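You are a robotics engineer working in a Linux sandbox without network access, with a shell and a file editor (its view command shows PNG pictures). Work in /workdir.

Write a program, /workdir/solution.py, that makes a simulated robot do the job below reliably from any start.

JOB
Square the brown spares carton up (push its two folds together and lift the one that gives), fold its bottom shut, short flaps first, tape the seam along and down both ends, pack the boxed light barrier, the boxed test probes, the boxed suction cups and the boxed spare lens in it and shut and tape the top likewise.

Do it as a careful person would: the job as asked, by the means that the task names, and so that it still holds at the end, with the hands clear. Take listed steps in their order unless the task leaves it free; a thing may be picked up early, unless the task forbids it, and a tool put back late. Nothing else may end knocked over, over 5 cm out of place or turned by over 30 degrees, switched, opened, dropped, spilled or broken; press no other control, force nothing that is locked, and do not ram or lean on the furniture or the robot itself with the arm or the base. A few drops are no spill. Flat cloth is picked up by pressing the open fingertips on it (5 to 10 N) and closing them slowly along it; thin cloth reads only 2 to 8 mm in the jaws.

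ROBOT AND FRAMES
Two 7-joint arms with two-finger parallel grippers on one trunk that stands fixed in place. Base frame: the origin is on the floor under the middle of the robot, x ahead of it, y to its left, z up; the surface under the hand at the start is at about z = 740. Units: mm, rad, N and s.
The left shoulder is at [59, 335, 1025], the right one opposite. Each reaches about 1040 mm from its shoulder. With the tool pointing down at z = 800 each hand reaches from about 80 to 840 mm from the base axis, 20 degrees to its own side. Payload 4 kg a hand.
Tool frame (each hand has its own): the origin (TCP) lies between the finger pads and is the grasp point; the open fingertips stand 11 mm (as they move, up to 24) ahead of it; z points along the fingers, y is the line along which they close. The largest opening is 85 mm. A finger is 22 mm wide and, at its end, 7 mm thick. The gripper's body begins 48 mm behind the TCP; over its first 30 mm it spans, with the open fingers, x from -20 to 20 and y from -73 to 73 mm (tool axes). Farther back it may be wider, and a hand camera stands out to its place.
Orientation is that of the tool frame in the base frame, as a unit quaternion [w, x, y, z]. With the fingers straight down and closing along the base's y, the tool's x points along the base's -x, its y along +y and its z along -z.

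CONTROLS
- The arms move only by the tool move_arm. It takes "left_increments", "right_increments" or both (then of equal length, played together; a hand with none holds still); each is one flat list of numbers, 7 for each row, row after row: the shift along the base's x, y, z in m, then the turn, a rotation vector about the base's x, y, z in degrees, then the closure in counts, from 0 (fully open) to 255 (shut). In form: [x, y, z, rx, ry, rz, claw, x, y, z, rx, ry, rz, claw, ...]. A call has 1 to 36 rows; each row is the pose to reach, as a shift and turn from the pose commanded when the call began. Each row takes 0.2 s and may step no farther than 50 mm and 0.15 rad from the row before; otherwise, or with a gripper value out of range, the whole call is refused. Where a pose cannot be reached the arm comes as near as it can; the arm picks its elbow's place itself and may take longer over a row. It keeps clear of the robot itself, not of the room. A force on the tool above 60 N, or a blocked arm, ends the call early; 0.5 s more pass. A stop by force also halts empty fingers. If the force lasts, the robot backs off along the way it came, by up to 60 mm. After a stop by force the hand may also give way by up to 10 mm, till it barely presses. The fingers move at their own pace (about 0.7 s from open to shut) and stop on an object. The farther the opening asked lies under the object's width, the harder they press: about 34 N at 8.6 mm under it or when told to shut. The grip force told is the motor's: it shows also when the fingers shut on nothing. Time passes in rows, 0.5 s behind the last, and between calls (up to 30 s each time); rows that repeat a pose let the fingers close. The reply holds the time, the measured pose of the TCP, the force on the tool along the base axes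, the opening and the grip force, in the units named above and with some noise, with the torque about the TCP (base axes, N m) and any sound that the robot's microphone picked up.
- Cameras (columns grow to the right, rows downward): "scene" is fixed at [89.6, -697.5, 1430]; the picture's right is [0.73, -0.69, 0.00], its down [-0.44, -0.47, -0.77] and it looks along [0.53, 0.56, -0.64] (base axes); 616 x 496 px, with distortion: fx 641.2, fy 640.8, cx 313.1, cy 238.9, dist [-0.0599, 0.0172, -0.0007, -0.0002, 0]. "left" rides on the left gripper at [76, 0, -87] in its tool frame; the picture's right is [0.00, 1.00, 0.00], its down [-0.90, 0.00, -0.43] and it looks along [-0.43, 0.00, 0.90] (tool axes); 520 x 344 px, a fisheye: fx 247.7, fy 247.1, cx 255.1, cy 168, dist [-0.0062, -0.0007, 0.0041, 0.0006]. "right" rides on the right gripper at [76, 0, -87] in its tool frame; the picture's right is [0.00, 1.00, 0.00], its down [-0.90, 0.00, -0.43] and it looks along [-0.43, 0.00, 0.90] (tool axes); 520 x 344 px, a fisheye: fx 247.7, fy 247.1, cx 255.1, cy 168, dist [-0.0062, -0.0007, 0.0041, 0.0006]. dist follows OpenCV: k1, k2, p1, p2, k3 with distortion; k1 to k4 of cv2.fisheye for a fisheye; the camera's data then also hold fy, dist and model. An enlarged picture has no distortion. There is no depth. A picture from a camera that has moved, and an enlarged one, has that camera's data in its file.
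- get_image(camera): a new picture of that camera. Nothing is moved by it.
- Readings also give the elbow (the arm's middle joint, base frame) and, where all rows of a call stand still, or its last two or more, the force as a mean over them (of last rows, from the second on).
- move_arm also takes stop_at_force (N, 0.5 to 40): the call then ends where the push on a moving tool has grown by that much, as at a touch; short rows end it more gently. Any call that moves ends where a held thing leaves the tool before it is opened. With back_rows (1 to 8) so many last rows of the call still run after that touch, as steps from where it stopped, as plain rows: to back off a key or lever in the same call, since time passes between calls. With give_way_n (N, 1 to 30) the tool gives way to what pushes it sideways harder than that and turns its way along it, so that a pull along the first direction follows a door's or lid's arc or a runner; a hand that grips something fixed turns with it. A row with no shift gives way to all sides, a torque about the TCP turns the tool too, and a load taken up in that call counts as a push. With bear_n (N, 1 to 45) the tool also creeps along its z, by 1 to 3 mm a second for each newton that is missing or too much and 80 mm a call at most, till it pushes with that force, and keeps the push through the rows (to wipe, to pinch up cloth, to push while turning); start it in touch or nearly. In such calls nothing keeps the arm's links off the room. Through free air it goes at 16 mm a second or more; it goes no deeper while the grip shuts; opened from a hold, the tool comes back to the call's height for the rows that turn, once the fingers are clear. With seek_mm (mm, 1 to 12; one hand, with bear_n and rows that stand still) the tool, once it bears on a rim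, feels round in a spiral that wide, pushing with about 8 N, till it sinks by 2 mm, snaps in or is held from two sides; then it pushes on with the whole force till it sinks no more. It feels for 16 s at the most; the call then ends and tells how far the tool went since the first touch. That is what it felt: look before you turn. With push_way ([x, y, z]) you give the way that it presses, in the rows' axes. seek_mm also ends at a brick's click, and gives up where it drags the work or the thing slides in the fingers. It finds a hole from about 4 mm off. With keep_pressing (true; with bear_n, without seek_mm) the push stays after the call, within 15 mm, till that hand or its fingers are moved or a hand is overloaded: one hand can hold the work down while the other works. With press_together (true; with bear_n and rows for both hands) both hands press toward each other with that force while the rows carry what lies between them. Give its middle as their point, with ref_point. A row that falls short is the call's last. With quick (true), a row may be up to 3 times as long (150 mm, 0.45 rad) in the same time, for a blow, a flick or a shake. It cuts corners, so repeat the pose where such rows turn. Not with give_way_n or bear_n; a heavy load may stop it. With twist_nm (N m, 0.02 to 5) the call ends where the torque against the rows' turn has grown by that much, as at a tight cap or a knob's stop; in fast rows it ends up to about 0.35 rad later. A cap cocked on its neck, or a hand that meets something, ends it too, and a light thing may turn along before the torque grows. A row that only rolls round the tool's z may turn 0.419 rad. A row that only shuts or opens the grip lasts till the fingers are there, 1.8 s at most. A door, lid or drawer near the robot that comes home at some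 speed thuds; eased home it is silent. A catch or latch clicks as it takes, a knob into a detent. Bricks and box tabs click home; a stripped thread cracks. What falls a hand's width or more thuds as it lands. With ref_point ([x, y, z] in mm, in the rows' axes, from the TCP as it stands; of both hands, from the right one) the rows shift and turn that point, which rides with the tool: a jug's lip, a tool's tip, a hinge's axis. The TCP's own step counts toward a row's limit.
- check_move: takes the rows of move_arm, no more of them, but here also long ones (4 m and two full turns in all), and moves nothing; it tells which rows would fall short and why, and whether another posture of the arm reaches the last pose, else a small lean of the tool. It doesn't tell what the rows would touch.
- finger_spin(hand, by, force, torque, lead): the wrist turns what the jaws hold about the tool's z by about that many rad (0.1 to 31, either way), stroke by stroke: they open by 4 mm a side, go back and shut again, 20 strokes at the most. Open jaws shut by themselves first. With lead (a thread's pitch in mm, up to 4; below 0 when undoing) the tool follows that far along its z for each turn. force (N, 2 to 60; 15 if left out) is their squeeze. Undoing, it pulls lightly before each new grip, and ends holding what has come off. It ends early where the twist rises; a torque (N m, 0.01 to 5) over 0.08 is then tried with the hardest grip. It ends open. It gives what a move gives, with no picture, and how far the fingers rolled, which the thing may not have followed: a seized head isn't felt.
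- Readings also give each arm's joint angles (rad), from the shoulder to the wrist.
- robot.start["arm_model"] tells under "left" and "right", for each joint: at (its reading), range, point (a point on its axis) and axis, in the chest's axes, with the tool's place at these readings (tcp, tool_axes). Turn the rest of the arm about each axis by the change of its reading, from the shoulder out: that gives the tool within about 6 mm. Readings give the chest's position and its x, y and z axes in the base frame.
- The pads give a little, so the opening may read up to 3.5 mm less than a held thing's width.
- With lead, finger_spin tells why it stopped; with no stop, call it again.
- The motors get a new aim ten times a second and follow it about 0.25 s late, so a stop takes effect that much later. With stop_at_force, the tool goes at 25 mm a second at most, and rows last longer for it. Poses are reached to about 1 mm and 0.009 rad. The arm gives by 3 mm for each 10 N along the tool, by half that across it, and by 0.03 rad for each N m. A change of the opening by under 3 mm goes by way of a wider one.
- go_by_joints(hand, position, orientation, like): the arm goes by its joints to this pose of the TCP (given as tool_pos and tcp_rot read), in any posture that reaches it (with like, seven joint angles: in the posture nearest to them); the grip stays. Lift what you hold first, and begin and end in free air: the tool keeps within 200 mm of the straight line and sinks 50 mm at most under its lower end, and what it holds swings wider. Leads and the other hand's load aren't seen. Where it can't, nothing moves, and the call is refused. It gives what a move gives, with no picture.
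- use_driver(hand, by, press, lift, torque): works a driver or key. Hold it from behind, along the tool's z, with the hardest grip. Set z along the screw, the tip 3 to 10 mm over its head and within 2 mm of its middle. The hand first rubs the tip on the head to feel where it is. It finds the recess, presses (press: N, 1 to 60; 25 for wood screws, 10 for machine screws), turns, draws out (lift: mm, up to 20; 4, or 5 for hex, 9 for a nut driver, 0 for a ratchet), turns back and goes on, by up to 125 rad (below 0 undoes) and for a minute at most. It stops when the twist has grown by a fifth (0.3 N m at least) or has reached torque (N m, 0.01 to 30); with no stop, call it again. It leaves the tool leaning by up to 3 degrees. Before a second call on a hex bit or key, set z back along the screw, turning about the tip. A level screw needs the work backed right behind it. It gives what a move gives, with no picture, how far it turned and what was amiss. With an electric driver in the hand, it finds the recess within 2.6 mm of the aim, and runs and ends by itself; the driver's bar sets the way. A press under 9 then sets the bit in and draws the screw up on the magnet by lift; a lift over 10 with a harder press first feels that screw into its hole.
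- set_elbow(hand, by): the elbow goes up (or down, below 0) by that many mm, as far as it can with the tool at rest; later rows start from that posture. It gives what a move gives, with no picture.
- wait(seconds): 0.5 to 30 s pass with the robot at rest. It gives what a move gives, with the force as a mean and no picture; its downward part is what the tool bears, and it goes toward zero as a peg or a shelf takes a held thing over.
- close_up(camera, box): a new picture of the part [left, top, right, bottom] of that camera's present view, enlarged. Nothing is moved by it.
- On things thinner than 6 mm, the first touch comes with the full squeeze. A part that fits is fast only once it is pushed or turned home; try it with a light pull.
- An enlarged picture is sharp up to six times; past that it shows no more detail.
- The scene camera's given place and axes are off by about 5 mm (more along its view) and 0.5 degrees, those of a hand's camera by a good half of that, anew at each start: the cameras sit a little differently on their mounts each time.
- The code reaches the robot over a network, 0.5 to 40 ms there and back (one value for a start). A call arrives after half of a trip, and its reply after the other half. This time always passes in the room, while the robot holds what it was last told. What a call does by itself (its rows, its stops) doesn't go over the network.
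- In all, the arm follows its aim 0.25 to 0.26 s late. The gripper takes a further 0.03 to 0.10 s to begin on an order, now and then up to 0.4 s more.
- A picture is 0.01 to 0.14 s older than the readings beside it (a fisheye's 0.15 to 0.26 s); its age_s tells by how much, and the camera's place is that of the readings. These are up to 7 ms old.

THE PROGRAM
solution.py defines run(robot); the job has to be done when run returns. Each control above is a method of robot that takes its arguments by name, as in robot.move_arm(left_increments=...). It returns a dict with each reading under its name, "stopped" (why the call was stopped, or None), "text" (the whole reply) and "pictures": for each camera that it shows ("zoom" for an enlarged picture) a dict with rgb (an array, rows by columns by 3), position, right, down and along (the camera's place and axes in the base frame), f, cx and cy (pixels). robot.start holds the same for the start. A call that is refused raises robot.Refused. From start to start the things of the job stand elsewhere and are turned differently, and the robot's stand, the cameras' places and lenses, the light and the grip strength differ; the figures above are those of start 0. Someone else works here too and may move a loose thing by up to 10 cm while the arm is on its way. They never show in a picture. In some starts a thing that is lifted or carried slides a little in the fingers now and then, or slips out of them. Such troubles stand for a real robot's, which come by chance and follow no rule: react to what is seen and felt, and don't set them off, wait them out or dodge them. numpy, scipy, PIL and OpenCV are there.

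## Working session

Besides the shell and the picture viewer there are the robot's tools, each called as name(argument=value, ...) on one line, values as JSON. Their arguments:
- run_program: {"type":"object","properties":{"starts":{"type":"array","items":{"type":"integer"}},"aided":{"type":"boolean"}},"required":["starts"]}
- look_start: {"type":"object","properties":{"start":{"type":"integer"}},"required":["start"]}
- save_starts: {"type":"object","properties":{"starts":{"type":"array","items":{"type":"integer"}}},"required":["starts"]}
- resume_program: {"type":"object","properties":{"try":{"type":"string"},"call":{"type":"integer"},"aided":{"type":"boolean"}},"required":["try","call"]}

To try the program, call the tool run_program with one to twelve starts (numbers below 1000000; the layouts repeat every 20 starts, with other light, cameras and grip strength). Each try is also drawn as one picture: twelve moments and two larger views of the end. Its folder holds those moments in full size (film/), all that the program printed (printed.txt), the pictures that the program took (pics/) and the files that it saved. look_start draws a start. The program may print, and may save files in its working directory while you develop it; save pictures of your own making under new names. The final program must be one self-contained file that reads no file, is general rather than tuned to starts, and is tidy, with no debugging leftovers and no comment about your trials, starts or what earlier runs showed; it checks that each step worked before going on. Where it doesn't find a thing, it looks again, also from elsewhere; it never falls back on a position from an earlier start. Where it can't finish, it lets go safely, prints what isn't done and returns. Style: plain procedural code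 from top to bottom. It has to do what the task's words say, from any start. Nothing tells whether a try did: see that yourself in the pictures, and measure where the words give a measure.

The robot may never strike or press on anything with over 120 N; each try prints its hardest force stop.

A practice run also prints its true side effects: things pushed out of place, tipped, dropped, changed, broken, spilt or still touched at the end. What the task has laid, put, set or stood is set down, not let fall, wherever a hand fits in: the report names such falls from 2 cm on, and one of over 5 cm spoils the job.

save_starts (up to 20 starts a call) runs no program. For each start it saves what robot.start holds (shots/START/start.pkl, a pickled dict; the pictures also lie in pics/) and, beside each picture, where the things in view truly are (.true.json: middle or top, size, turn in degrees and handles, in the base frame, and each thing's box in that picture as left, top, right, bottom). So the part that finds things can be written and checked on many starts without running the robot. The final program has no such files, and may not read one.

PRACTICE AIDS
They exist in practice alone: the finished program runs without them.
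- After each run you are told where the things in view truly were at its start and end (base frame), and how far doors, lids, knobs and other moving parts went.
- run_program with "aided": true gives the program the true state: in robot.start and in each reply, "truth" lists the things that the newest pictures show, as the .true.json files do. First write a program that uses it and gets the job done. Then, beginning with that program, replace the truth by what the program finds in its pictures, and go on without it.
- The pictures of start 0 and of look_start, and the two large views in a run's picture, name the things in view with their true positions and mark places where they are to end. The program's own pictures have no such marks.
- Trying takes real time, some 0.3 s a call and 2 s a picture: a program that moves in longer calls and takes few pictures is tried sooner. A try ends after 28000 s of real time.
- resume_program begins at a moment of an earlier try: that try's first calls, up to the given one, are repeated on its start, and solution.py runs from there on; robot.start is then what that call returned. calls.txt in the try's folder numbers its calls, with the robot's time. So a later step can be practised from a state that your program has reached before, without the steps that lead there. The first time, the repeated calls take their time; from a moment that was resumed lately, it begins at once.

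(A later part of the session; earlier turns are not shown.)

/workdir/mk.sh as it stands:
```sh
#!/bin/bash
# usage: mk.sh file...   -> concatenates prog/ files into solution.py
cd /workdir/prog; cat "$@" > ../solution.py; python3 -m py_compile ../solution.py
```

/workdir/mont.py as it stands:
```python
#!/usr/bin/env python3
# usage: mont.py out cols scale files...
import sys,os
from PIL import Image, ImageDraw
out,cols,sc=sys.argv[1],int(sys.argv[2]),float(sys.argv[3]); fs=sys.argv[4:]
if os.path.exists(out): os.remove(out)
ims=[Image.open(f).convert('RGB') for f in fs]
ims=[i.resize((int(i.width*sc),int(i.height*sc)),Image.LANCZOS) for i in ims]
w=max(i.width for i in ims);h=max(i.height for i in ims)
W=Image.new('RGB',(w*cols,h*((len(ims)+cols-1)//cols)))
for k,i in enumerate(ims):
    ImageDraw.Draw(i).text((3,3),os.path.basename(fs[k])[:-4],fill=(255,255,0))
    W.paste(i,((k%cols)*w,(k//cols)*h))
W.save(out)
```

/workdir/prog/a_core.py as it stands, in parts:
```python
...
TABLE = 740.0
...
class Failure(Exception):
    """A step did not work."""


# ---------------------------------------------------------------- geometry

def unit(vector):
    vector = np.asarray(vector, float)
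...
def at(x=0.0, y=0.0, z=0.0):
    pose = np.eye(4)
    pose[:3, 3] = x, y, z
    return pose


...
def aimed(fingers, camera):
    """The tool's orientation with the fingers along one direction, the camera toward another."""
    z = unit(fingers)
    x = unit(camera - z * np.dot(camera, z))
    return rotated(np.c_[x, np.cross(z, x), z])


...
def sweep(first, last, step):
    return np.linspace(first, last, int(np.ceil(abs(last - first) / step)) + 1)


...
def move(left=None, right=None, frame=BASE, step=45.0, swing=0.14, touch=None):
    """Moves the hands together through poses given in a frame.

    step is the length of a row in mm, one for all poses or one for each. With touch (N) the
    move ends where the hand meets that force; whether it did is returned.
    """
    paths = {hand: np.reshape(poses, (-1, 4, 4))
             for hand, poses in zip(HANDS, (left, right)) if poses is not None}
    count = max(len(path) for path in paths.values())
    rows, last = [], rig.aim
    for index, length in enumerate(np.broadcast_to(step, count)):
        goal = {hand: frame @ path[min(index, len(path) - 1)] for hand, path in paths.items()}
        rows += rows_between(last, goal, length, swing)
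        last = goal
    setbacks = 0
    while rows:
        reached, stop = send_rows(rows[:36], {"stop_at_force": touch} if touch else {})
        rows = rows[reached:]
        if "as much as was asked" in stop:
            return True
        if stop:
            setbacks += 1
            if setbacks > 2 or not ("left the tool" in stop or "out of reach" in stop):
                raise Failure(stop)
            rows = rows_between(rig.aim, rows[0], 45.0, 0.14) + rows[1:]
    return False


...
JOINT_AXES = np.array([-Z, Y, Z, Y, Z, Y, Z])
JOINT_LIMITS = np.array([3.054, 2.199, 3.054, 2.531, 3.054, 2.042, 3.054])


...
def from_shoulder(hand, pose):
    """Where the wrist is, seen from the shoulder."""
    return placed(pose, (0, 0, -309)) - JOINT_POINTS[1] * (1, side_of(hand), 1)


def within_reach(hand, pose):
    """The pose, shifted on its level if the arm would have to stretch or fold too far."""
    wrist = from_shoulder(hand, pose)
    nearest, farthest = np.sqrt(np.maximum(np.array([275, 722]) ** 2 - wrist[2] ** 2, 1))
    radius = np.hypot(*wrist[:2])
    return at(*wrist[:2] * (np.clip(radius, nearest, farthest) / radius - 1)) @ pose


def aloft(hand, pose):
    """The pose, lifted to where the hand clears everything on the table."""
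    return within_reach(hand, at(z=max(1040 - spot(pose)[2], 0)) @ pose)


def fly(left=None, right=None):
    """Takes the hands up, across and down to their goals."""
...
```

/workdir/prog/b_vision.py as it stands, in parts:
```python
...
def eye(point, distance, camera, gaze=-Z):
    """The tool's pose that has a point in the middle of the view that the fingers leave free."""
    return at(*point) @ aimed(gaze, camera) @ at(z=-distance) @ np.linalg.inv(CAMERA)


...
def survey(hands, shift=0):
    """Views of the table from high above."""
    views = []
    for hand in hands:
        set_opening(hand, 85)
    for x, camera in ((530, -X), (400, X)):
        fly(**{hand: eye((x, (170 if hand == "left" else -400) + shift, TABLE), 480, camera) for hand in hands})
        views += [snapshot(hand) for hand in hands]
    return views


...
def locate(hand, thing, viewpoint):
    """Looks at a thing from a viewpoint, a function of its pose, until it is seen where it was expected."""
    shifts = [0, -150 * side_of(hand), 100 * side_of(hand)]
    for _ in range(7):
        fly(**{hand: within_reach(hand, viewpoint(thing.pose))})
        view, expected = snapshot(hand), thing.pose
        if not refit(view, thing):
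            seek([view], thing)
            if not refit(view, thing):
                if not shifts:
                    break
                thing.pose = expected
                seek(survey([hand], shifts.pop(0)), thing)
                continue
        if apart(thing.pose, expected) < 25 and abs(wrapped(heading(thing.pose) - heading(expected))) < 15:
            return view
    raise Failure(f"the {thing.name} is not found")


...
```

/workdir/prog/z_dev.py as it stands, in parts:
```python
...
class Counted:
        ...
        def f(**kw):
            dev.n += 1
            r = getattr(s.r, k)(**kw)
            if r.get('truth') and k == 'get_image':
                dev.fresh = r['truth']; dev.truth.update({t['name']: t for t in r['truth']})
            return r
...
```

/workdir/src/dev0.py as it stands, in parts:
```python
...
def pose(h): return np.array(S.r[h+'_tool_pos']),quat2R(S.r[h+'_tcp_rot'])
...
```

```bash
cd /workdir; sed -n 420,720p prog/c_steps.py; cat prog/z_dev.py
```

```text
def pack():
    park("right")
    look_into_carton()
    for box in bench.boxes:
        take_box(box)
        if not lower_into_carton(box):
            raise Failure(f"the {box.name} does not go in")
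        view = look_into_carton()
        log('   share', share_of(view, box.colour, block(*box.size), place_in_carton(box)))  #dev
        state('packed')  #dev
    park("left")


# ---------------------------------------------------------------- folding the flaps

LID = 53.5


def short_flap(side, angle):
    """A frame on a short flap's hinge: z along the flap, y toward the robot's left while it stands."""
    return at(0, side * 100, 46.5) @ turn(X, side * angle)


def long_flap(side, angle):
    """A frame on the hinge of the far (side 1) or near (side -1) long flap: z along the flap."""
    return at(side * 70, 0, 50.5) @ turn(Y, -side * angle)


def from_left(tilt):
    return aimed((0, -sin(tilt), -cos(tilt)), Y)


def left_on_short(angle, gap=0.0):
    edge = 11 * np.clip((angle + 5) / 20, 0, 1)
    radius = min(53, 40 / max(sin(angle), 0.1))
    return at(*placed(short_flap(1, angle), (-12, 3 + gap, radius))) @ from_left(70) @ at(-edge, 0, -19)


def right_on_short(angle, gap=0.0):
    """The open right hand astride the right short flap, its outer finger on the flap."""
    return at(*placed(short_flap(-1, angle), (-12, -3 - gap, 53))) @ aimed(-Z, X) @ at(0, -42.5, -11)


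def left_pinching(angle, gap=0.0):
    return long_flap(1, angle) @ at(1.5, 92, 54) @ aimed((0, -1, -0.15), -Z) @ at(z=-gap)


def right_on_long(angle, gap=0.0):
    radius = np.interp(angle, [0, 100], [60, 42])
    return (at(*placed(long_flap(-1, angle), (-3 - gap, -25, radius))) @ aimed(-Z, X)
            @ at(-11 * np.clip((90 - angle) / 20, -1, 1), 0, -11))


def left_on_long(angle, gap=0.0):
    """The half-open left hand with its far finger on the far flap; it ends astride the seam."""
    radius = np.interp(angle, [20, 97], [58, 42])
    return at(*placed(long_flap(1, angle), (3 + gap, 75, radius)) - 28 * X) @ from_left(55) @ at(-11, 0, -20)


def fold_short_flaps(carton):
    """Folds both short flaps and leaves the right hand holding them down."""
    set_opening("left", 60)
    set_opening("right", 85)
    left, right = left_on_short(0, 25), right_on_short(0, 20)
    fly(carton @ at(0, 30, 110) @ left, carton @ at(z=70) @ right)
    for hand in HANDS:
        raise_elbow(hand)
    stages = [(angle, min(angle, 49)) for angle in sweep(0, 95, 7)]
    stages += [(95, angle) for angle in sweep(49, 97, 7)[1:]]
    move([left] + [left_on_short(angle) for angle, _ in stages],
         [right] + [right_on_short(angle) for _, angle in stages], carton, step=[30] + [9] * len(stages))
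    state('shorts')  #dev
    expect(l=85, r=85)  #dev
    set_opening("left", 64)
    move([at(0, 10, 25) @ left_on_short(95), at(0, 70, 45) @ left_on_short(95)], frame=carton, step=[10, 30])


def fold_long_flaps(carton):
    """Folds the long flaps over the held short ones, and leaves the left hand holding them down."""
    set_opening("left", 50)
    move([left_pinching(0, 70), left_pinching(0, 30), left_pinching(0)], frame=carton, step=[45, 30, 10])
    grip("left", 0)
    state('pinched')  #dev
    move([left_pinching(angle) for angle in sweep(0, 52, 6)[1:]], frame=carton)
    state('52')  #dev
    expect(b=45)  #dev

    near = right_on_long(0, 20)
    path = [np.linalg.inv(carton) @ at(z=95) @ rig.aim["right"], at(z=40) @ near, near]
    path += [right_on_long(angle) for angle in sweep(0, 100, 6)]
    move(right=path, frame=carton, step=[25, 45, 45] + [8] * (len(path) - 3))
    state('near')  #dev

    move([left_pinching(angle) for angle in (46, 40, 34)], frame=carton)
    grip("left", 28)
    move(left_pinching(32, 60), frame=carton, step=12)
    set_opening("left", 55)
    path = [at(z=50) @ left_pinching(32, 60), at(z=30) @ left_on_long(20, 20), left_on_long(20, 20)]
    path += [left_on_long(angle) for angle in sweep(20, 97, 6)] + [at(z=-7) @ left_on_long(97)]
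    move(path, frame=carton, step=[45] * 3 + [8] * (len(path) - 3))
    state('shut')  #dev
    move(right=[at(z=30) @ right_on_long(100), at(0, -60, 170) @ right_on_long(100)], frame=carton, step=[10, 45])
    state('held')  #dev
    expect(b=80, f=80)  #dev


def shut(middle):
    """Folds the flaps of the upper end, with the carton's middle at a height over the table."""
    carton = bench.carton
    dev.end = 'b' if middle > 100 else 't'  #dev
    look_down_on_carton(middle + 121)
    fold_short_flaps(carton.pose @ at(z=middle))
    carton.shape, carton.form = half_shut_carton(middle), ()
    move(carton.pose @ eye((0, 0, middle + 10), 380, Y, (0, -1, -1)))
    if not refit(snapshot("left"), carton):
        raise Failure("the short flaps are not down")
    fold_long_flaps(carton.pose @ at(z=middle))
    carton.shape, carton.form = standing_carton(middle + LID), (90,)
    move(right=carton.pose @ eye((0, -30, middle + LID), 260, X))
    if not refit(snapshot("right"), carton):
        raise Failure("the long flaps are not down")


# ---------------------------------------------------------------- taping

# The gun's frame: x from the handle to the roller, y to the blade's side, z up as it lies.
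ROLLER = np.array([141.5, -50.5, 29])
GUN_GRASP = at(-55, -17, 31) @ aimed((sin(42), 0, -cos(42)), -X)
GUN_OUTLINE = [block(140, 26, 0, -85, -17), block(112, 112, 0, 35, 10), block(80, 80, 0, 115, -25)]


def holds_gun():
    return 17 < opening("right") < 27


def look_at_gun():
    set_opening("right", 85)
    locate("right", bench.gun, lambda pose: pose @ eye((-35, 0, 50), 240, -Y))


def handy_place(pose):
    """The nearest free place for the gun at which the right arm can take it without folding up."""
    hand = [block(70, 40, 0, -175, -17), block(50, 130, 0, -95, -17)]
    changes = sorted(np.mgrid[0:150:10, 0:-50:-10, 0:35:5].reshape(3, -1).T, key=lambda change: abs(change) @ (1, 1, 3))
    for x, y, yaw in changes:
        place = at(x, y) @ pose @ at(35, 10) @ turn(Z, yaw) @ at(-35, -10)
        if (np.linalg.norm(from_shoulder("right", place @ GUN_GRASP)) > 272
                and bench.free[filled([placed(place, part) for part in GUN_OUTLINE + hand]) > 0].mean() > 0.99):
            log('   handy', x, y, yaw)  #dev
            return place
    raise Failure("there is no room to take the tape gun")


def drag_gun(goal):
    """Takes the gun's handle from above and slides the gun to a pose."""
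    grasp = at(-60, -17, 31) @ aimed(-Z, X)
    start = bench.gun.pose
    set_opening("right", 52)
    fly(right=at(z=70) @ start @ grasp)
    move(right=[at(z=25) @ start @ grasp, start @ grasp], step=[25, 10])
    grip("right", 0)
    if holds_gun():
        move(right=[at(z=1) @ pose @ grasp for pose in (start, goal)], step=12, swing=0.05)
        bench.gun.pose = goal
    grip("right", 52)
    move(right=at(z=70) @ rig.aim["right"], step=25)
    state('dragged')  #dev


def take_gun():
    gun = bench.gun
    look_at_gun()
    bench.gun_home = gun.pose
    for _ in range(4):
        if np.linalg.norm(from_shoulder("right", gun.pose @ GUN_GRASP)) < 260:
            drag_gun(handy_place(gun.pose))
        else:
            grasp = gun.pose @ GUN_GRASP
            set_opening("right", 52)
            travel(right=at(z=130) @ grasp)
            raise_elbow("right")
            move(right=[at(z=25) @ grasp, grasp], step=[45, 10])
            grip("right", 0)
            if holds_gun():
                bench.held["right"] = gun
                move(right=[at(z=40) @ grasp, at(z=250) @ grasp], step=[10, 45])
                state('gun up', 'right'); joints()  #dev
                return
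            grip("right", 52)
        look_at_gun()
    raise Failure("the tape gun can't be picked up")


def return_gun():
    gun = bench.gun
    grasp = gun.pose @ GUN_GRASP
    move(right=[at(z=250) @ grasp, at(z=25) @ grasp], step=[45, 30])
    move(right=at(z=-8) @ grasp, step=5, touch=5)
    grip("right", 52)
    del bench.held["right"]
    move(right=[at(z=40) @ rig.aim["right"], at(z=230) @ rig.aim["right"]], step=[15, 45])
    state('gun back'); joints()  #dev
    for _ in range(3):
        look_at_gun()
        if apart(gun.pose, bench.gun_home) < 20 and abs(wrapped(heading(gun.pose) - heading(bench.gun_home))) < 10:
            return
        drag_gun(bench.gun_home)


def rolling(along, height, lean):
    """The tool's pose with the roller's axle at a place on the seam's plane; a positive lean trails."""
    upright = rotated(np.c_[-Z, -Y, -X])
    return at(0, along, height) @ turn(X, lean) @ upright @ at(*-ROLLER) @ GUN_GRASP


def run_tape(carton):
    """Runs one strip up the right end, along the seam and down the left end, and cuts it."""
    hold = np.linalg.inv(carton) @ rig.aim["left"]
    move(right=[rolling(-190, 90, 45), rolling(-135, 0, 45)], frame=carton)
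    move(right=rolling(-105, 0, 45), frame=carton, step=5)
    state('wall')  #dev
    rig.sounds = []
    dev.heard = 0  #dev
    move(right=rolling(-108, 50, 45), frame=carton, step=5)
    state('up')  #dev
    path = []
    for angle in sweep(0, 90, 7):
        radius = np.interp(angle, [0, 30, 90], [7, 12, 12])
        path.append(rolling(-103 - radius * cos(angle), LID + radius * sin(angle), 45 - angle * 2 / 3))
    path += [rolling(-97, LID + 7, -15)]
    move(right=path + [rolling(15, LID + 7, -10)], frame=carton, step=[5] * len(path) + [9])
    state('middle')  #dev

    steady = at(40, -15, LID) @ turn(Z, -40) @ from_left(55) @ at(-11, 0, -20)
    waiting = at(150, 130, LID + 50) @ turn(Z, -40) @ from_left(55) @ at(-11, 0, -20)
    set_opening("left", 60)
    move([at(z=27) @ hold, at(40, 70, 47) @ hold, waiting], frame=carton, step=[8, 30, 45])
    move(right=rolling(92, LID + 7, -30), frame=carton, step=9)
    state('end'); joints()  #dev
    raise_elbow("right")
    move([at(z=25) @ steady, at(z=-12) @ steady], frame=carton, step=[45, 7])
    state('steady'); joints()  #dev

    path = []
    for angle in sweep(0, 90, 7):
        radius = np.interp(angle, [0, 30, 60, 90], [8, 11, 10, 5])
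        path.append(rolling(103 + radius * sin(angle), LID + radius * cos(angle), -35 - angle * 17 / 90))
    move(right=path + [rolling(107, 0, -52)], frame=carton, step=5)
    state('last wall')  #dev
    for lean in (-40, -30, -20, -10, 0):
        blade = 25 * cos(lean) + 11.5 * sin(lean)
        move(right=rolling(103 + max(blade, 12) - 5, 0, lean), frame=carton, step=5, swing=0.06)
        state('cut %d' % lean)  #dev
        if "snap" in rig.sounds:
            break
    move(right=[at(0, 30, 10) @ np.linalg.inv(carton) @ rig.aim["right"], rolling(160, 130, -20)], frame=carton, step=[8, 30])
    set_opening("left", 66)
    move([at(z=25) @ steady, at(0, 100, 150) @ waiting], frame=carton, step=[8, 45])
    state('free', 'scene')  #dev


def tape(middle):
    take_gun()
    run_tape(bench.carton.pose @ at(z=middle))
    return_gun()
    park("left", "right")
    view = look_down_on_carton(middle + LID)
    log('   tape share', share_of(view, "orange", block(20, 190, middle + LID), bench.carton.pose))  #dev


# ---------------------------------------------------------------- the job

def run(robot):
    connect(robot)
    steps = [("find the things", find_things),
             ("square the carton up", square_up),
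             ("fold the bottom shut", lambda: shut(UPSIDE_DOWN)),
             ("tape the bottom", lambda: tape(UPSIDE_DOWN)),
             ("turn the carton over", turn_over),
             ("pack the boxes", pack),
             ("fold the top shut", lambda: shut(UPRIGHT)),
             ("tape the top", lambda: tape(UPRIGHT))]
    for index, (name, step) in enumerate(steps):
        try:
            log('STEP', name)  #dev
            step()
        except (Failure, robot.Refused) as trouble:
            state('FAILED', 'scene'); joints(str(trouble)[:200])  #dev
            print(f"Stopped: {trouble}. Not done: {', '.join(name for name, _ in steps[index:])}.")
            return
    park(*HANDS)
    print("The carton is packed, shut and taped.")


import pickle, glob, builtins, time
from PIL import Image
np.set_printoptions(precision=1, suppress=True, linewidth=220)
_log = open('log.txt', 'w')
dev = SimpleNamespace(n=0, truth={}, fresh=[], pics=True, heard=0, end='b', fits=[], npic=2)
def log(*a): builtins.print(*a, file=_log, flush=True)
class Counted:
    def __init__(s, r): s.r = r; s.Refused = r.Refused; s.start = r.start
    def __getattr__(s, k):
        def f(**kw):
            dev.n += 1
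            r = getattr(s.r, k)(**kw)
            if r.get('truth') and k == 'get_image':
                dev.fresh = r['truth']; dev.truth.update({t['name']: t for t in r['truth']})
            return r
        return f
def ab(n): return ''.join(w[0] for w in n[20:].replace(' flap', '').split())
def state(tag, cam=None):
    s = ''
    if cam: rig.robot.get_image(camera=cam)
    if dev.aided and tag in dev.tags:
        if cam != 'scene': rig.robot.get_image(camera='scene')
        c = dev.truth.get('brown spares carton') or {}
        s = '%s %s %s %s' % ([int(v) for v in c.get('centre', [])], c.get('yaw'), c.get('tilt'), ' '.join(sorted('%s=%.0f' % (ab(t['name']), t['now']) for t in dev.fresh if 'now' in t and 'carton' in t['name'] and abs(t['now']) > 2 and ab(t['name']) not in ('bw', 'rw'))))
    else: dev.fresh = []
    snd = rig.sounds[dev.heard:]; dev.heard = len(rig.sounds)
    log('%-9s t%.0f #%d' % (tag, rig.reply['clock'], dev.n), s, 'F', force('left'), force('right'), 'w %.0f %.0f' % (opening('left'), opening('right')), {k: snd.count(k) for k in set(snd)} or '')
dev.tags = ('95', 'shorts', '52', 'held', 'free', 'FAILED')
def joints(tag=''):
    log('   q', tag, *[np.array(rig.reply[h + '_joint angles']) for h in HANDS])
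def expect(**least):
    for t in dev.fresh:
        k = ab(t['name'])
        if 'now' in t and k[1:] == dev.end and t['now'] < least.get(k[0], -99): log('   UNEXPECTED', k, t['now'])
def dev_fit(thing, found, view):
    s = ''; t = dev.truth.get({'tape gun': 'red tape gun', 'carton': 'brown spares carton'}.get(thing.name, thing.name))
    if t and view is not None and not any(f['name'] == t['name'] for f in dev.fresh): t = None
    if t:
        c, yaw, per = np.array(t['centre'][:2]), t['yaw'], 90
        if thing.name == 'carton':
            th = dev.truth.get('brown spares carton left wall', {'now': 90})['now']; P = found.pose
            yaw = heading(P) + wrapped(yaw - heading(P), 90); M = at(*c, 0) @ turn(Z, yaw)
            if t['tilt'] < 45: cands = [placed(M, (0, s_ * 70 * cos(th), 0))[:2] for s_ in (1, -1)]
            else: cands = [placed(M, (s_ * 71.5, -70 * cos(th), 0))[:2] for s_ in (1, -1)]
            c = min(cands, key=lambda p: np.linalg.norm(p - spot(P)[:2])); s = ' th %.0f' % th
        s = 'err %s %.1f' % (spot(found.pose)[:2] - c, wrapped(heading(found.pose) - yaw, per)) + s
    log('   fit t%.0f %s' % (rig.reply['clock'], thing.name[-9:]), spot(found.pose)[:2].round(), '%.1f' % heading(found.pose), np.array(found.form) if len(found.form) else '', 'q%.2f' % found.quality, s)
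    if view is not None:
        dev.fits.append(dict(name=thing.name, given=list(view.picture['position']), position=view.position, parts=thing.shape(*found.form), pose=found.pose, guess=thing.pose, q=found.quality, colour=thing.colour))
        pickle.dump(dev.fits, open('fits.pkl', 'wb'))
def dev_map(area):
    o = np.zeros(area.shape + (3,), np.uint8); o[bench.free > 0] = 0, 110, 120; o[area > 0] += np.uint8([90, 0, 0])
    for t in (*bench.boxes, bench.gun): o[footprint(t) > 0] = dict(blue=(0, 0, 255), yellow=(255, 255, 0), green=(0, 255, 0), white=(255, 255, 255), red=(255, 0, 0))[t.colour]
    Image.fromarray(o.transpose(1, 0, 2)[::-1, ::-1]).save('map.png')
_run = run
def run(robot):
    dev.aided = bool(robot.start.get('truth')); dev.truth = {t['name']: t for t in robot.start.get('truth') or []}
    _run(Counted(robot))
```

```bash
cd /workdir; cat mock.py; cat res.sh
```

```text
# kinematic smoke test: no physics, things are where the truth files say
import os,sys,json,glob,pickle,numpy as np
os.makedirs('/tmp/mock',exist_ok=True); os.chdir('/tmp/mock')
exec(open('/workdir/solution.py').read())
class Mock:
    class Refused(Exception): pass
    def __init__(s,st):
        s.start=pickle.load(open(f'/workdir/shots/{st}/start.pkl','rb')); s.start['text']=''; s.r=dict(s.start); s.pose={}; s.t=0; s.warn=set()
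        rig.reply=s.start
        for h in HANDS: s.pose[h]=measured(h)
    def reply(s,stop=None):
        s.r=dict(s.r,stopped=stop,text='heard: rip, snap',clock=s.t)
        for h,sg in zip(HANDS,(1,-1)):
            x,y,z,w=Rotation.from_matrix(s.pose[h][:3,:3]).as_quat(); s.r[h+'_tcp_rot']=[w,x,y,z]; s.r[h+'_tool_pos']=spot(s.pose[h]); s.r[h+'_wrist_force']=[0,10*sg,9]
        return s.r
    def move_arm(s,stop_at_force=None,**k):
        import inspect
        for h in HANDS:
            if h+'_increments' not in k: continue
            rows=np.reshape(k[h+'_increments'],(-1,7)); assert len(rows)<=36; last=s.pose[h]; P=[]
            for r in rows:
                p=at(*(spot(s.pose[h])+r[:3]*1000))@rotated(Rotation.from_rotvec(np.radians(r[3:6])).as_matrix()@s.pose[h][:3,:3]); P.append(p)
                rv=rotation_between(last,p); assert apart(last,p)<=50.01 and (np.linalg.norm(rv)<=.1501 or abs(rv@p[:3,2])>.999*np.linalg.norm(rv) and np.linalg.norm(rv)<.419),(apart(last,p),rv)
                d=np.linalg.norm(from_shoulder(h,p)); last=p
                if not 250<d<730: s.warn.add((h,'far' if d>500 else 'near',[f.function for f in inspect.stack() if f.function not in('move_arm','f','send_rows','move','travel','fly','move_one')][0]))
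            q=joints_after(h,P); s.r[h+'_joint angles']=q; s.pose[h]=last; s.r[h+'_grip_width']=85-rows[-1,6]/3
            if abs(q[6])>3.05: s.warn.add((h,'J7',[f.function for f in inspect.stack() if f.function not in('move_arm','f','send_rows','move','travel','fly','move_one')][0]))
        s.t+=.2*len(rows)+.5
        return s.reply('stopped in row %d: the force changed by as much as was asked'%len(rows) if stop_at_force and len(rows)<36 and rows[-1,2]<0 and 'take_box' not in [f.function for f in inspect.stack()] else None)
    def wait(s,seconds): s.t+=seconds; return s.reply()
    def set_elbow(s,hand,by): s.t+=1; return s.reply()
    def go_by_joints(s,hand,position,orientation,like):
        s.r[hand+'_joint angles']=np.array(like,float); rig.reply=s.r; a=rig.aim[hand]; rig.aim[hand]=forward_kinematics(hand,like)[0]; s.r[hand+'_joint angles']=joints_after(hand,[a]); return s.reply()
    def get_image(s,camera): return s.start
_snap={}
def snapshot(hand):
    if hand not in _snap: _snap[hand]=view_of(hand,rig.robot.start['pictures'][hand])
    return _snap[hand]
def refit(view,thing): return True
def holds_box(box): return True
def holds_gun(): return True
def share_of(*a): return 1.0
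def calibrate(h,t):
    for camera, gaze in ((-Y, -Z), (Y, -Z), (Y, (0, -0.6, -1))): locate(h, t, lambda pose: eye(spot(pose) + 40*Z, 240, camera, gaze))
def seek(views,thing):
    n={'tape gun':'red tape gun','carton':'brown spares carton'}.get(thing.name,thing.name)
    t=T.get(n) or {'tape gun':dict(centre=[439,T.get('brown spares carton',{'centre':[0,-250]})['centre'][1]-350],yaw=10),'carton':dict(centre=[521,-283],yaw=-153)}[thing.name]
    thing.pose=at(*t['centre'][:2],TABLE)@turn(Z,t['yaw']+90*('carton' in n or 'lens' in n))@at(0,-70*('carton' in n),0)
_pp=plan_places
def plan_places():
    bench.free=filled([block(500,1200,0,spot(bench.gun.pose)[0]-15,-150)]); _pp()
for st in map(int,sys.argv[1:]):
    T={}
    for f in glob.glob(f'/workdir/shots/{st}/pics/*.true.json'):
        for t in json.load(open(f))['things']: T[t['name']]=t
    m=Mock(st); dev.n=0; run(m); print(st,'t%.0f #%d'%(m.t,dev.n),sorted(m.warn))
#!/bin/bash
# usage: [R=run] [S=start] [T=tail] [G=grep] res.sh [npics cols scale] : logs of a run (default the last)
cd /workdir; n=${R:+$(printf %03d $R)}; n=${n:-$(ls runs | tail -1 | cut -c1-3)}
for d in $(ls -d runs/${n}_start${S:-*}); do
echo "=== $d $(date +%T) $(tail -1 $d/calls.txt)"; cat $d/log.txt 2>/dev/null | grep -E "${G:-.}" | tail -n ${T:-200} | sed -E 's/ +/ /g; s/\[ /[/g' | cut -c1-${W:-200}; tail -n 1 $d/printed.txt | cut -c1-300
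done
[ -n "$1" ] && ./mont.py v/a.png ${2:-3} ${3:-0.8} $(ls $d/pics/*.png | tail -$1)
true
```

```bash
cd /workdir; python3 - <<'E'
import re
p='prog/a_core.py'; s=open(p).read()
old=s[s.index('def within_reach'):s.index('def aloft')]
new='''def wrist_bend(hand, pose):
    """The least angle between the forearm and the fingers that a pose allows."""
    wrist = from_shoulder(hand, pose)
    span = np.linalg.norm(wrist)
    at_wrist = np.arccos(np.clip((span ** 2 + FOREARM ** 2 - UPPER_ARM ** 2) / (2 * span * FOREARM), -1, 1))
    return np.degrees(np.arccos(wrist @ pose[:3, 2] / span) - at_wrist)


def within_reach(hand, pose):
    """The pose, shifted on its level if the arm would have to stretch, fold or bend too far."""
    wrist = from_shoulder(hand, pose)
    nearest, farthest = np.sqrt(np.maximum(np.array([275, 722]) ** 2 - wrist[2] ** 2, 1))
    radius = np.hypot(*wrist[:2])
    for allowed in sweep(np.clip(radius, nearest, farthest), nearest, 8):
        shifted = at(*wrist[:2] * (allowed / radius - 1)) @ pose
        if wrist_bend(hand, shifted) < 107:
            break
    return shifted


'''
s=s.replace(old,new)
s=s.replace("JOINT_LIMITS = np.array([3.054, 2.199, 3.054, 2.531, 3.054, 2.042, 3.054])\n","UPPER_ARM, FOREARM = 421.0, 314.0\n")
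s=s.replace('''    """A step did not work."""
''','''    """A step did not work."""


class OutOfReach(Failure):
    """An arm can't take a pose."""
''')
s=s.replace('''                raise Failure(stop)
''','''                raise (OutOfReach if "out of reach" in stop else Failure)(stop)
''')
open(p,'w').write(s)
p='prog/b_vision.py'; s=open(p).read()
s=s.replace('''    for x, camera in ((530, -X), (400, X)):
        fly(**{hand: eye((x, (170 if hand == "left" else -400) + shift, TABLE), 480, camera) for hand in hands})
''','''    for x, camera in ((500, -X), (390, X)):
        go_to_look(**{hand: at(x, (170 if hand == "left" else -400) + shift, 1130) @ aimed(-Z, camera) for hand in hands})
''')
s=s.replace('''def snapshot(hand):''','''def go_to_look(**goals):
    """Takes hands as near to their viewpoints as they come."""
    try:
        fly(**{hand: within_reach(hand, goal) for hand, goal in goals.items()})
    except OutOfReach:
        pass


def snapshot(hand):''')
s=s.replace("fly(**{hand: within_reach(hand, viewpoint(thing.pose))})","go_to_look(**{hand: viewpoint(thing.pose)})")
open(p,'w').write(s)
p='mock.py'; s=open(p).read()
s=s.replace("                if not 250<d<730","                if wrist_bend(h,p)>111: s.warn.add((h,'J6',[f.function for f in inspect.stack() if f.function not in('move_arm','f','send_rows','move','travel','fly','move_one','go_to_look','locate')][0]))\n                if not 250<d<730")
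open(p,'w').write(s)
E
./mk.sh a_core.py b_vision.py c_steps.py z_dev.py; time python3 mock.py 0 1 2 3 4 5 6 9 14 17 19 2>&1 | grep -v "^The carton"
```

```text
0 t631 #339 [('left', 'J7', 'go_to_look'), ('left', 'J7', 'lower_into_carton'), ('right', 'J7', 'go_to_look'), ('right', 'near', 'return_gun')]
1 t612 #323 [('left', 'J7', 'go_to_look'), ('right', 'J7', 'go_to_look'), ('right', 'J7', 'take_gun')]
2 t588 #307 [('left', 'J7', 'go_to_look'), ('left', 'J7', 'lower_into_carton'), ('right', 'J7', 'go_to_look'), ('right', 'J7', 'return_gun'), ('right', 'J7', 'take_gun')]
3 t596 #317 [('left', 'J7', 'lower_into_carton'), ('left', 'J7', 'park'), ('right', 'J7', 'go_to_look'), ('right', 'J7', 'grip'), ('right', 'J7', 'return_gun'), ('right', 'near', 'return_gun')]
4 t595 #315 [('right', 'J7', 'go_to_look'), ('right', 'J7', 'take_gun')]
5 t594 #313 [('left', 'J7', 'grip'), ('left', 'J7', 'lower_into_carton'), ('right', 'J7', 'grip'), ('right', 'J7', 'return_gun'), ('right', 'near', 'return_gun')]
6 t616 #327 [('left', 'J7', 'lower_into_carton'), ('right', 'J7', 'grip'), ('right', 'J7', 'return_gun'), ('right', 'J7', 'take_gun'), ('right', 'near', 'return_gun')]
9 t631 #339 [('right', 'J7', 'go_to_look'), ('right', 'J7', 'grip'), ('right', 'J7', 'return_gun')]
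14 t656 #366 [('left', 'near', 'carry'), ('right', 'J7', 'go_to_look')]
17 t630 #341 [('right', 'J7', 'go_to_look'), ('right', 'J7', 'grip'), ('right', 'J7', 'return_gun'), ('right', 'near', 'return_gun')]
19 t669 #370 [('left', 'J7', 'grip'), ('left', 'J7', 'lower_into_carton'), ('right', 'J7', 'go_to_look'), ('right', 'J7', 'return_gun'), ('right', 'near', 'return_gun')]
real	0m32.680s
user	0m32.666s
sys	0m0.096s
```

run_program(starts=[24,21,26,34], aided=true)

```text
start 24: the program ran to its end; ended at 111 s after 90 calls; force stops 0; side effects: none; picture: runs/041_start24/film.png
truly, at the start (base frame, mm): brown spares carton middle [453.0, -171.0, 742.0], turned -79.0 degrees; boxed light barrier middle [315.0, 10.0, 756.0], turned -53.0 degrees; brown spares carton inside top [409.0, -180.0, 813.0], turned -79.0 degrees; boxed test probes middle [457.0, 158.0, 753.0], turned 103.0 degrees; boxed suction cups middle [507.0, 38.0, 757.0], turned -11.0 degrees; boxed spare lens middle [637.0, 83.0, 760.0], turned -53.0 degrees; brown spares carton back wall middle [479.0, -308.0, 751.0], turned to 178.0 degrees (shut 90.0, open 0.0); brown spares carton back top flap middle [564.0, -292.0, 751.0], turned to 0.0 degrees (shut 90.0, open 0.0); brown spares carton right wall middle [485.0, -338.0, 744.0], turned to 2.0 degrees (shut 90.0, open 0.0); brown spares carton back bottom flap middle [394.0, -325.0, 751.0], turned to 0.0 degrees (shut 90.0, open 0.0); brown spares carton right top flap middle [566.0, -322.0, 744.0], turned to -0.0 degrees (shut 90.0, open 0.0); brown spares carton left wall middle [447.0, -141.0, 748.0], turned to 2.0 degrees (shut 90.0, open 0.0); brown spares carton right bottom flap middle [404.0, -354.0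, 744.0], turned to -0.0 degrees (shut 90.0, open 0.0); brown spares carton front top flap middle [537.0, -155.0, 742.0], turned to 0.0 degrees (shut 90.0, open 0.0); brown spares carton left top flap middle [528.0, -126.0, 748.0], turned to 0.0 degrees (shut 90.0, open 0.0); brown spares carton front bottom flap middle [368.0, -187.0, 742.0], turned to 0.0 degrees (shut 90.0, open 0.0)
truly, at the end (base frame, mm): brown spares carton middle [453.0, -171.0, 742.0], turned -79.0 degrees; boxed light barrier middle [315.0, 10.0, 756.0], turned -53.0 degrees; brown spares carton inside top [409.0, -180.0, 813.0], turned -79.0 degrees; boxed test probes middle [457.0, 158.0, 753.0], turned 103.0 degrees; boxed suction cups middle [507.0, 38.0, 757.0], turned -11.0 degrees; boxed spare lens middle [637.0, 83.0, 760.0], turned -53.0 degrees; brown spares carton back bottom flap middle [394.0, -325.0, 751.0], turned to 0.0 degrees (shut 90.0, open 0.0); brown spares carton back wall middle [479.0, -308.0, 751.0], turned to 178.0 degrees (shut 90.0, open 0.0); brown spares carton front bottom flap middle [368.0, -187.0, 742.0], turned to 0.0 degrees (shut 90.0, open 0.0); brown spares carton left bottom flap middle [366.0, -157.0, 748.0], turned to 0.0 degrees (shut 90.0, open 0.0); brown spares carton left wall middle [447.0, -141.0, 748.0], turned to 2.0 degrees (shut 90.0, open 0.0); brown spares carton right bottom flap middle [404.0, -354.0, 744.0], turned to -0.0 degrees (shut 90.0, open 0.0); brown spares carton right wall middle [485.0, -338.0, 744.0], turned to 2.0 degrees (shut 90.0, open 0.0); brown spares carton back top flap middle [564.0, -292.0, 751.0], turned to 0.0 degrees (shut 90.0, open 0.0); brown spares carton left top flap middle [528.0, -126.0, 748.0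], turned to 0.0 degrees (shut 90.0, open 0.0); brown spares carton front top flap middle [537.0, -155.0, 742.0], turned to 0.0 degrees (shut 90.0, open 0.0)
truly, parts that move: brown spares carton back wall turns from 90 (shut) to 0 (open) degrees: 178 at the start, 178 to 178 on the way, 178 at the end; brown spares carton back top flap turns from 90 (shut) to 0 (open) degrees: 0 at the start, 0 to 0 on the way, 0 at the end; brown spares carton right wall turns from 90 (shut) to 0 (open) degrees: 2 at the start, 2 to 2 on the way, 2 at the end; brown spares carton back bottom flap turns from 90 (shut) to 0 (open) degrees: 0 at the start, 0 to 0 on the way, 0 at the end; brown spares carton right top flap turns from 90 (shut) to 0 (open) degrees: -0 at the start, -0 to -0 on the way, -0 at the end; brown spares carton left wall turns from 90 (shut) to 0 (open) degrees: 2 at the start, 2 to 2 on the way, 2 at the end; brown spares carton right bottom flap turns from 90 (shut) to 0 (open) degrees: -0 at the start, -0 to -0 on the way, -0 at the end; brown spares carton front top flap turns from 90 (shut) to 0 (open) degrees: 0 at the start, 0 to 0 on the way, 0 at the end
Stopped: the carton is not found. Not done: find the things, square the carton up, fold the bottom shut, tape the bottom, turn the carton over, pack the boxes, fold the top shut, tape the top.

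start 21: the program ran to its end; ended at 223 s after 153 calls; force stops 1, the hardest at 63 N; side effects: sp carton right is still touched; sp carton left is still touched; picture: runs/041_start21/film.png
truly, at the start (base frame, mm): brown spares carton middle [406.0, -206.0, 742.0], turned -74.0 degrees; boxed light barrier middle [523.0, 174.0, 756.0], turned 17.0 degrees; brown spares carton inside top [363.0, -219.0, 813.0], turned -74.0 degrees; boxed test probes middle [375.0, -1.0, 753.0], turned 136.0 degrees; boxed suction cups middle [492.0, 66.0, 757.0], turned 0.0 degrees; boxed spare lens middle [488.0, -38.0, 760.0], turned -153.0 degrees; brown spares carton right wall middle [453.0, -370.0, 744.0], turned to 2.0 degrees (shut 90.0, open 0.0); brown spares carton back wall middle [444.0, -341.0, 751.0], turned to 178.0 degrees (shut 90.0, open 0.0); brown spares carton right top flap middle [532.0, -347.0, 744.0], turned to -0.0 degrees (shut 90.0, open 0.0); brown spares carton back top flap middle [527.0, -317.0, 751.0], turned to 0.0 degrees (shut 90.0, open 0.0); brown spares carton right bottom flap middle [373.0, -392.0, 744.0], turned to -0.0 degrees (shut 90.0, open 0.0); red tape gun middle [489.0, -566.0, 769.0], turned 10.0 degrees; brown spares carton back bottom flap middle [361.0, -365.0, 751.0], turned to 0.0 degrees (shut 90.0, open 0.0); brown spares carton left wall middle [397.0, -177.0, 748.0], turned to 2.0 degrees (shut 90.0, open 0.0); brown spares carton left top flap middle [477.0, -155.0, 748.0], turned to 0.0 degrees (shut 90.0, open 0.0); cream tape roll middle [380.0, 260.0, 764.0], turned -90.0 degrees
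truly, at the end (base frame, mm): brown spares carton middle [471.0, -156.0, 795.0], turned -87.0 degrees; boxed light barrier middle [523.0, 174.0, 756.0], turned 17.0 degrees; brown spares carton inside top [425.0, -120.0, 856.0], turned -87.0 degrees; boxed test probes middle [366.0, 37.0, 753.0], turned 133.0 degrees; boxed suction cups middle [566.0, 85.0, 757.0], turned 0.0 degrees; boxed spare lens middle [426.0, 119.0, 760.0], turned -153.0 degrees; brown spares carton left wall middle [470.0, -127.0, 784.0], turned to 2.0 degrees (shut 90.0, open 0.0); brown spares carton right wall middle [479.0, -298.0, 889.0], turned to 2.0 degrees (shut 90.0, open 0.0); brown spares carton right bottom flap middle [396.0, -302.0, 889.0], turned to -0.1 degrees (shut 90.0, open 0.0); brown spares carton back wall middle [477.0, -269.0, 878.0], turned to 178.0 degrees (shut 90.0, open 0.0); brown spares carton left bottom flap middle [388.0, -131.0, 785.0], turned to -1.2 degrees (shut 90.0, open 0.0); brown spares carton left top flap middle [552.0, -123.0, 784.0], turned to 0.0 degrees (shut 90.0, open 0.0); brown spares carton right top flap middle [561.0, -294.0, 889.0], turned to -0.0 degrees (shut 90.0, open 0.0); brown spares carton back bottom flap middle [391.0, -274.0, 878.0], turned to 0.0 degrees (shut 90.0, open 0.0); brown spares carton front bottom flap middle [385.0, -160.0, 796.0], turned to 1.2 degrees (shut 90.0, open 0.0); brown spares carton front top flap middle [558.0, -152.0, 795.0], turned to 0.1 degrees (shut 90.0, open 0.0)
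truly, parts that move: brown spares carton right wall turns from 90 (shut) to 0 (open) degrees: 2 at the start, 2 to 2 on the way, 2 at the end; brown spares carton back wall turns from 90 (shut) to 0 (open) degrees: 178 at the start, 178 to 178 on the way, 178 at the end; brown spares carton right top flap turns from 90 (shut) to 0 (open) degrees: -0 at the start, -0 to -0 on the way, -0 at the end; brown spares carton back top flap turns from 90 (shut) to 0 (open) degrees: 0 at the start, 0 to 0 on the way, 0 at the end; brown spares carton right bottom flap turns from 90 (shut) to 0 (open) degrees: -0 at the start, -5.2 to -0 on the way, -0.1 at the end; brown spares carton back bottom flap turns from 90 (shut) to 0 (open) degrees: 0 at the start, 0 to 0 on the way, 0 at the end; brown spares carton left wall turns from 90 (shut) to 0 (open) degrees: 2 at the start, 2 to 2 on the way, 2 at the end; brown spares carton left top flap turns from 90 (shut) to 0 (open) degrees: 0 at the start, 0 to 0 on the way, 0 at the end
Stopped: stopped in row 4 (right hand): the force on the tool passed its limit at 63 N (the readings are from after the stop); the commanded pose is now the measured one. Not done: square the carton up, fold the bottom shut, tape the bottom, turn the carton over, pack the boxes, fold the top shut, tape the top.

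start 26: the program ran to its end; ended at 233 s after 168 calls; force stops 1, the hardest at 60 N; side effects: sp gun is still touched; picture: runs/041_start26/film.png
truly, at the start (base frame, mm): brown spares carton middle [381.0, -188.0, 742.0], turned 0.0 degrees; boxed light barrier middle [230.0, 56.0, 756.0], turned 88.0 degrees; brown spares carton inside top [381.0, -232.0, 813.0], turned 0.0 degrees; boxed test probes middle [436.0, 71.0, 753.0], turned -71.0 degrees; boxed suction cups middle [357.0, 75.0, 757.0], turned 101.0 degrees; boxed spare lens middle [561.0, 163.0, 760.0], turned 80.0 degrees; brown spares carton back bottom flap middle [521.0, -273.0, 751.0], turned to 0.0 degrees (shut 90.0, open 0.0); red tape gun middle [389.0, -516.0, 769.0], turned 10.0 degrees; brown spares carton front bottom flap middle [381.0, -274.0, 742.0], turned to 0.0 degrees (shut 90.0, open 0.0); brown spares carton back wall middle [521.0, -187.0, 751.0], turned to 178.0 degrees (shut 90.0, open 0.0); brown spares carton left bottom flap middle [351.0, -270.0, 748.0], turned to 0.0 degrees (shut 90.0, open 0.0); cream tape roll middle [550.0, 300.0, 764.0], turned -90.0 degrees; brown spares carton back top flap middle [520.0, -101.0, 751.0], turned to 0.0 degrees (shut 90.0, open 0.0); leaflet middle [734.0, -165.0, 873.0], turned -85.0 degrees; brown spares carton front top flap middle [381.0, -101.0, 742.0], turned to 0.0 degrees (shut 90.0, open 0.0); brown spares carton left top flap middle [350.0, -105.0, 748.0], turned to 0.0 degrees (shut 90.0, open 0.0)
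truly, at the end (base frame, mm): brown spares carton middle [470.0, -173.0, 742.0], turned -89.0 degrees; boxed light barrier middle [230.0, 56.0, 756.0], turned 88.0 degrees; brown spares carton inside top [426.0, -174.0, 813.0], turned -89.0 degrees; boxed test probes middle [433.0, 141.0, 753.0], turned -71.0 degrees; boxed suction cups middle [357.0, 75.0, 757.0], turned 101.0 degrees; boxed spare lens middle [561.0, 163.0, 760.0], turned 80.0 degrees; red tape gun middle [389.0, -515.0, 769.0], turned 9.0 degrees; brown spares carton left wall middle [470.0, -143.0, 748.0], turned to 2.0 degrees (shut 90.0, open 0.0); brown spares carton right wall middle [473.0, -344.0, 744.0], turned to 2.0 degrees (shut 90.0, open 0.0); brown spares carton left bottom flap middle [387.0, -145.0, 748.0], turned to 0.0 degrees (shut 90.0, open 0.0); brown spares carton left top flap middle [552.0, -142.0, 748.0], turned to 0.3 degrees (shut 90.0, open 0.0); brown spares carton right top flap middle [556.0, -342.0, 744.0], turned to -0.0 degrees (shut 90.0, open 0.0); brown spares carton back wall middle [473.0, -313.0, 751.0], turned to 178.0 degrees (shut 90.0, open 0.0); brown spares carton right bottom flap middle [391.0, -345.0, 744.0], turned to -0.0 degrees (shut 90.0, open 0.0); brown spares carton back top flap middle [559.0, -312.0, 750.0], turned to 0.5 degrees (shut 90.0, open 0.0); brown spares carton front bottom flap middle [384.0, -175.0, 742.0], turned to 0.1 degrees (shut 90.0, open 0.0)
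truly, parts that move: brown spares carton back bottom flap turns from 90 (shut) to 0 (open) degrees: 0 at the start, 0 to 0.6 on the way, 0.4 at the end; brown spares carton front bottom flap turns from 90 (shut) to 0 (open) degrees: 0 at the start, 0 to 0.1 on the way, 0.1 at the end; brown spares carton back wall turns from 90 (shut) to 0 (open) degrees: 178 at the start, 178 to 178 on the way, 178 at the end; brown spares carton left bottom flap turns from 90 (shut) to 0 (open) degrees: 0 at the start, 0 to 0 on the way, 0 at the end; brown spares carton back top flap turns from 90 (shut) to 0 (open) degrees: 0 at the start, 0 to 0.6 on the way, 0.5 at the end; brown spares carton front top flap turns from 90 (shut) to 0 (open) degrees: 0 at the start, 0 to 0.1 on the way, 0.1 at the end; brown spares carton left top flap turns from 90 (shut) to 0 (open) degrees: 0 at the start, 0 to 0.4 on the way, 0.3 at the end; brown spares carton left wall turns from 90 (shut) to 0 (open) degrees: 2 at the start, 2 to 2 on the way, 2 at the end
Stopped: stopped in row 4 (right hand): the force on the tool passed its limit at 60 N (the readings are from after the stop); the commanded pose is now the measured one. Not done: square the carton up, fold the bottom shut, tape the bottom, turn the carton over, pack the boxes, fold the top shut, tape the top.

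start 34: the program ran to its end; ended at 373 s after 219 calls; force stops 0; side effects: sp carton back bottom is still touched; sp gun is still touched; picture: runs/041_start34/film.png
truly, at the start (base frame, mm): brown spares carton middle [397.0, -17.0, 742.0], turned -104.0 degrees; boxed light barrier middle [277.0, 192.0, 756.0], turned -119.0 degrees; brown spares carton inside top [354.0, -6.0, 813.0], turned -104.0 degrees; boxed test probes middle [397.0, 262.0, 753.0], turned -151.0 degrees; boxed suction cups middle [475.0, 162.0, 757.0], turned 31.0 degrees; boxed spare lens middle [513.0, 257.0, 760.0], turned 149.0 degrees; cream tape roll middle [550.0, 400.0, 764.0], turned -90.0 degrees; brown spares carton front top flap middle [480.0, -38.0, 742.0], turned to 0.0 degrees (shut 90.0, open 0.0); brown spares carton left top flap middle [484.0, -8.0, 748.0], turned to 0.0 degrees (shut 90.0, open 0.0); leaflet middle [749.0, -64.0, 873.0], turned -93.0 degrees; brown spares carton back top flap middle [446.0, -174.0, 751.0], turned to 0.0 degrees (shut 90.0, open 0.0); brown spares carton left wall middle [404.0, 13.0, 748.0], turned to 2.0 degrees (shut 90.0, open 0.0); brown spares carton back wall middle [362.0, -152.0, 751.0], turned to 178.0 degrees (shut 90.0, open 0.0); cream tape roll middle [280.0, 410.0, 764.0], turned -90.0 degrees; brown spares carton left bottom flap middle [324.0, 33.0, 748.0], turned to 0.0 degrees (shut 90.0, open 0.0); brown spares carton front bottom flap middle [313.0, 5.0, 742.0], turned to 0.0 degrees (shut 90.0, open 0.0)
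truly, at the end (base frame, mm): brown spares carton middle [390.0, -177.0, 861.0], turned -77.0 degrees; boxed light barrier middle [277.0, 192.0, 756.0], turned -119.0 degrees; brown spares carton inside top [460.0, -161.0, 906.0], turned -77.0 degrees; boxed test probes middle [397.0, 262.0, 753.0], turned -151.0 degrees; boxed suction cups middle [560.0, 160.0, 757.0], turned 31.0 degrees; boxed spare lens middle [513.0, 257.0, 760.0], turned 149.0 degrees; brown spares carton back bottom flap middle [496.0, -154.0, 912.0], turned to 90.4 degrees (shut 90.0, open 0.0); brown spares carton back wall middle [531.0, -146.0, 861.0], turned to 90.9 degrees (shut 90.0, open 0.0); brown spares carton right bottom flap middle [476.0, -226.0, 908.0], turned to 90.0 degrees (shut 90.0, open 0.0); red tape gun middle [434.0, -26.0, 1070.0], turned -81.0 degrees; brown spares carton left bottom flap middle [445.0, -97.0, 908.0], turned to 90.0 degrees (shut 90.0, open 0.0); brown spares carton front bottom flap middle [413.0, -172.0, 939.0], turned to 40.0 degrees (shut 90.0, open 0.0); brown spares carton right wall middle [484.0, -261.0, 861.0], turned to 89.1 degrees (shut 90.0, open 0.0); brown spares carton left wall middle [437.0, -62.0, 861.0], turned to 89.1 degrees (shut 90.0, open 0.0); brown spares carton back top flap middle [530.0, -146.0, 775.0], turned to 0.7 degrees (shut 90.0, open 0.0); brown spares carton right top flap middle [484.0, -261.0, 779.0], turned to 0.0 degrees (shut 90.0, open 0.0)
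truly, parts that move: brown spares carton front top flap turns from 90 (shut) to 0 (open) degrees: 0 at the start, -4.1 to 5 on the way, -3.5 at the end; brown spares carton left top flap turns from 90 (shut) to 0 (open) degrees: 0 at the start, 0 to 0 on the way, 0 at the end; brown spares carton back top flap turns from 90 (shut) to 0 (open) degrees: 0 at the start, -0.3 to 4.2 on the way, 0.7 at the end; brown spares carton left wall turns from 90 (shut) to 0 (open) degrees: 2 at the start, 2 to 121.4 on the way, 89.1 at the end; brown spares carton back wall turns from 90 (shut) to 0 (open) degrees: 178 at the start, 58.6 to 178 on the way, 90.9 at the end; brown spares carton left bottom flap turns from 90 (shut) to 0 (open) degrees: 0 at the start, 0 to 96.8 on the way, 90 at the end; brown spares carton front bottom flap turns from 90 (shut) to 0 (open) degrees: 0 at the start, 0 to 90.3 on the way, 40 at the end; brown spares carton back bottom flap turns from 90 (shut) to 0 (open) degrees: 0 at the start, -0.2 to 90.4 on the way, 90.4 at the end
Stopped: right hand out of reach, approached as far as the arm can: row 1 (row 1: the arm would meet the other arm; short by 5.0 mm and 0.0 rad). Not done: tape the bottom, turn the carton over, pack the boxes, fold the top shut, tape the top.
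```

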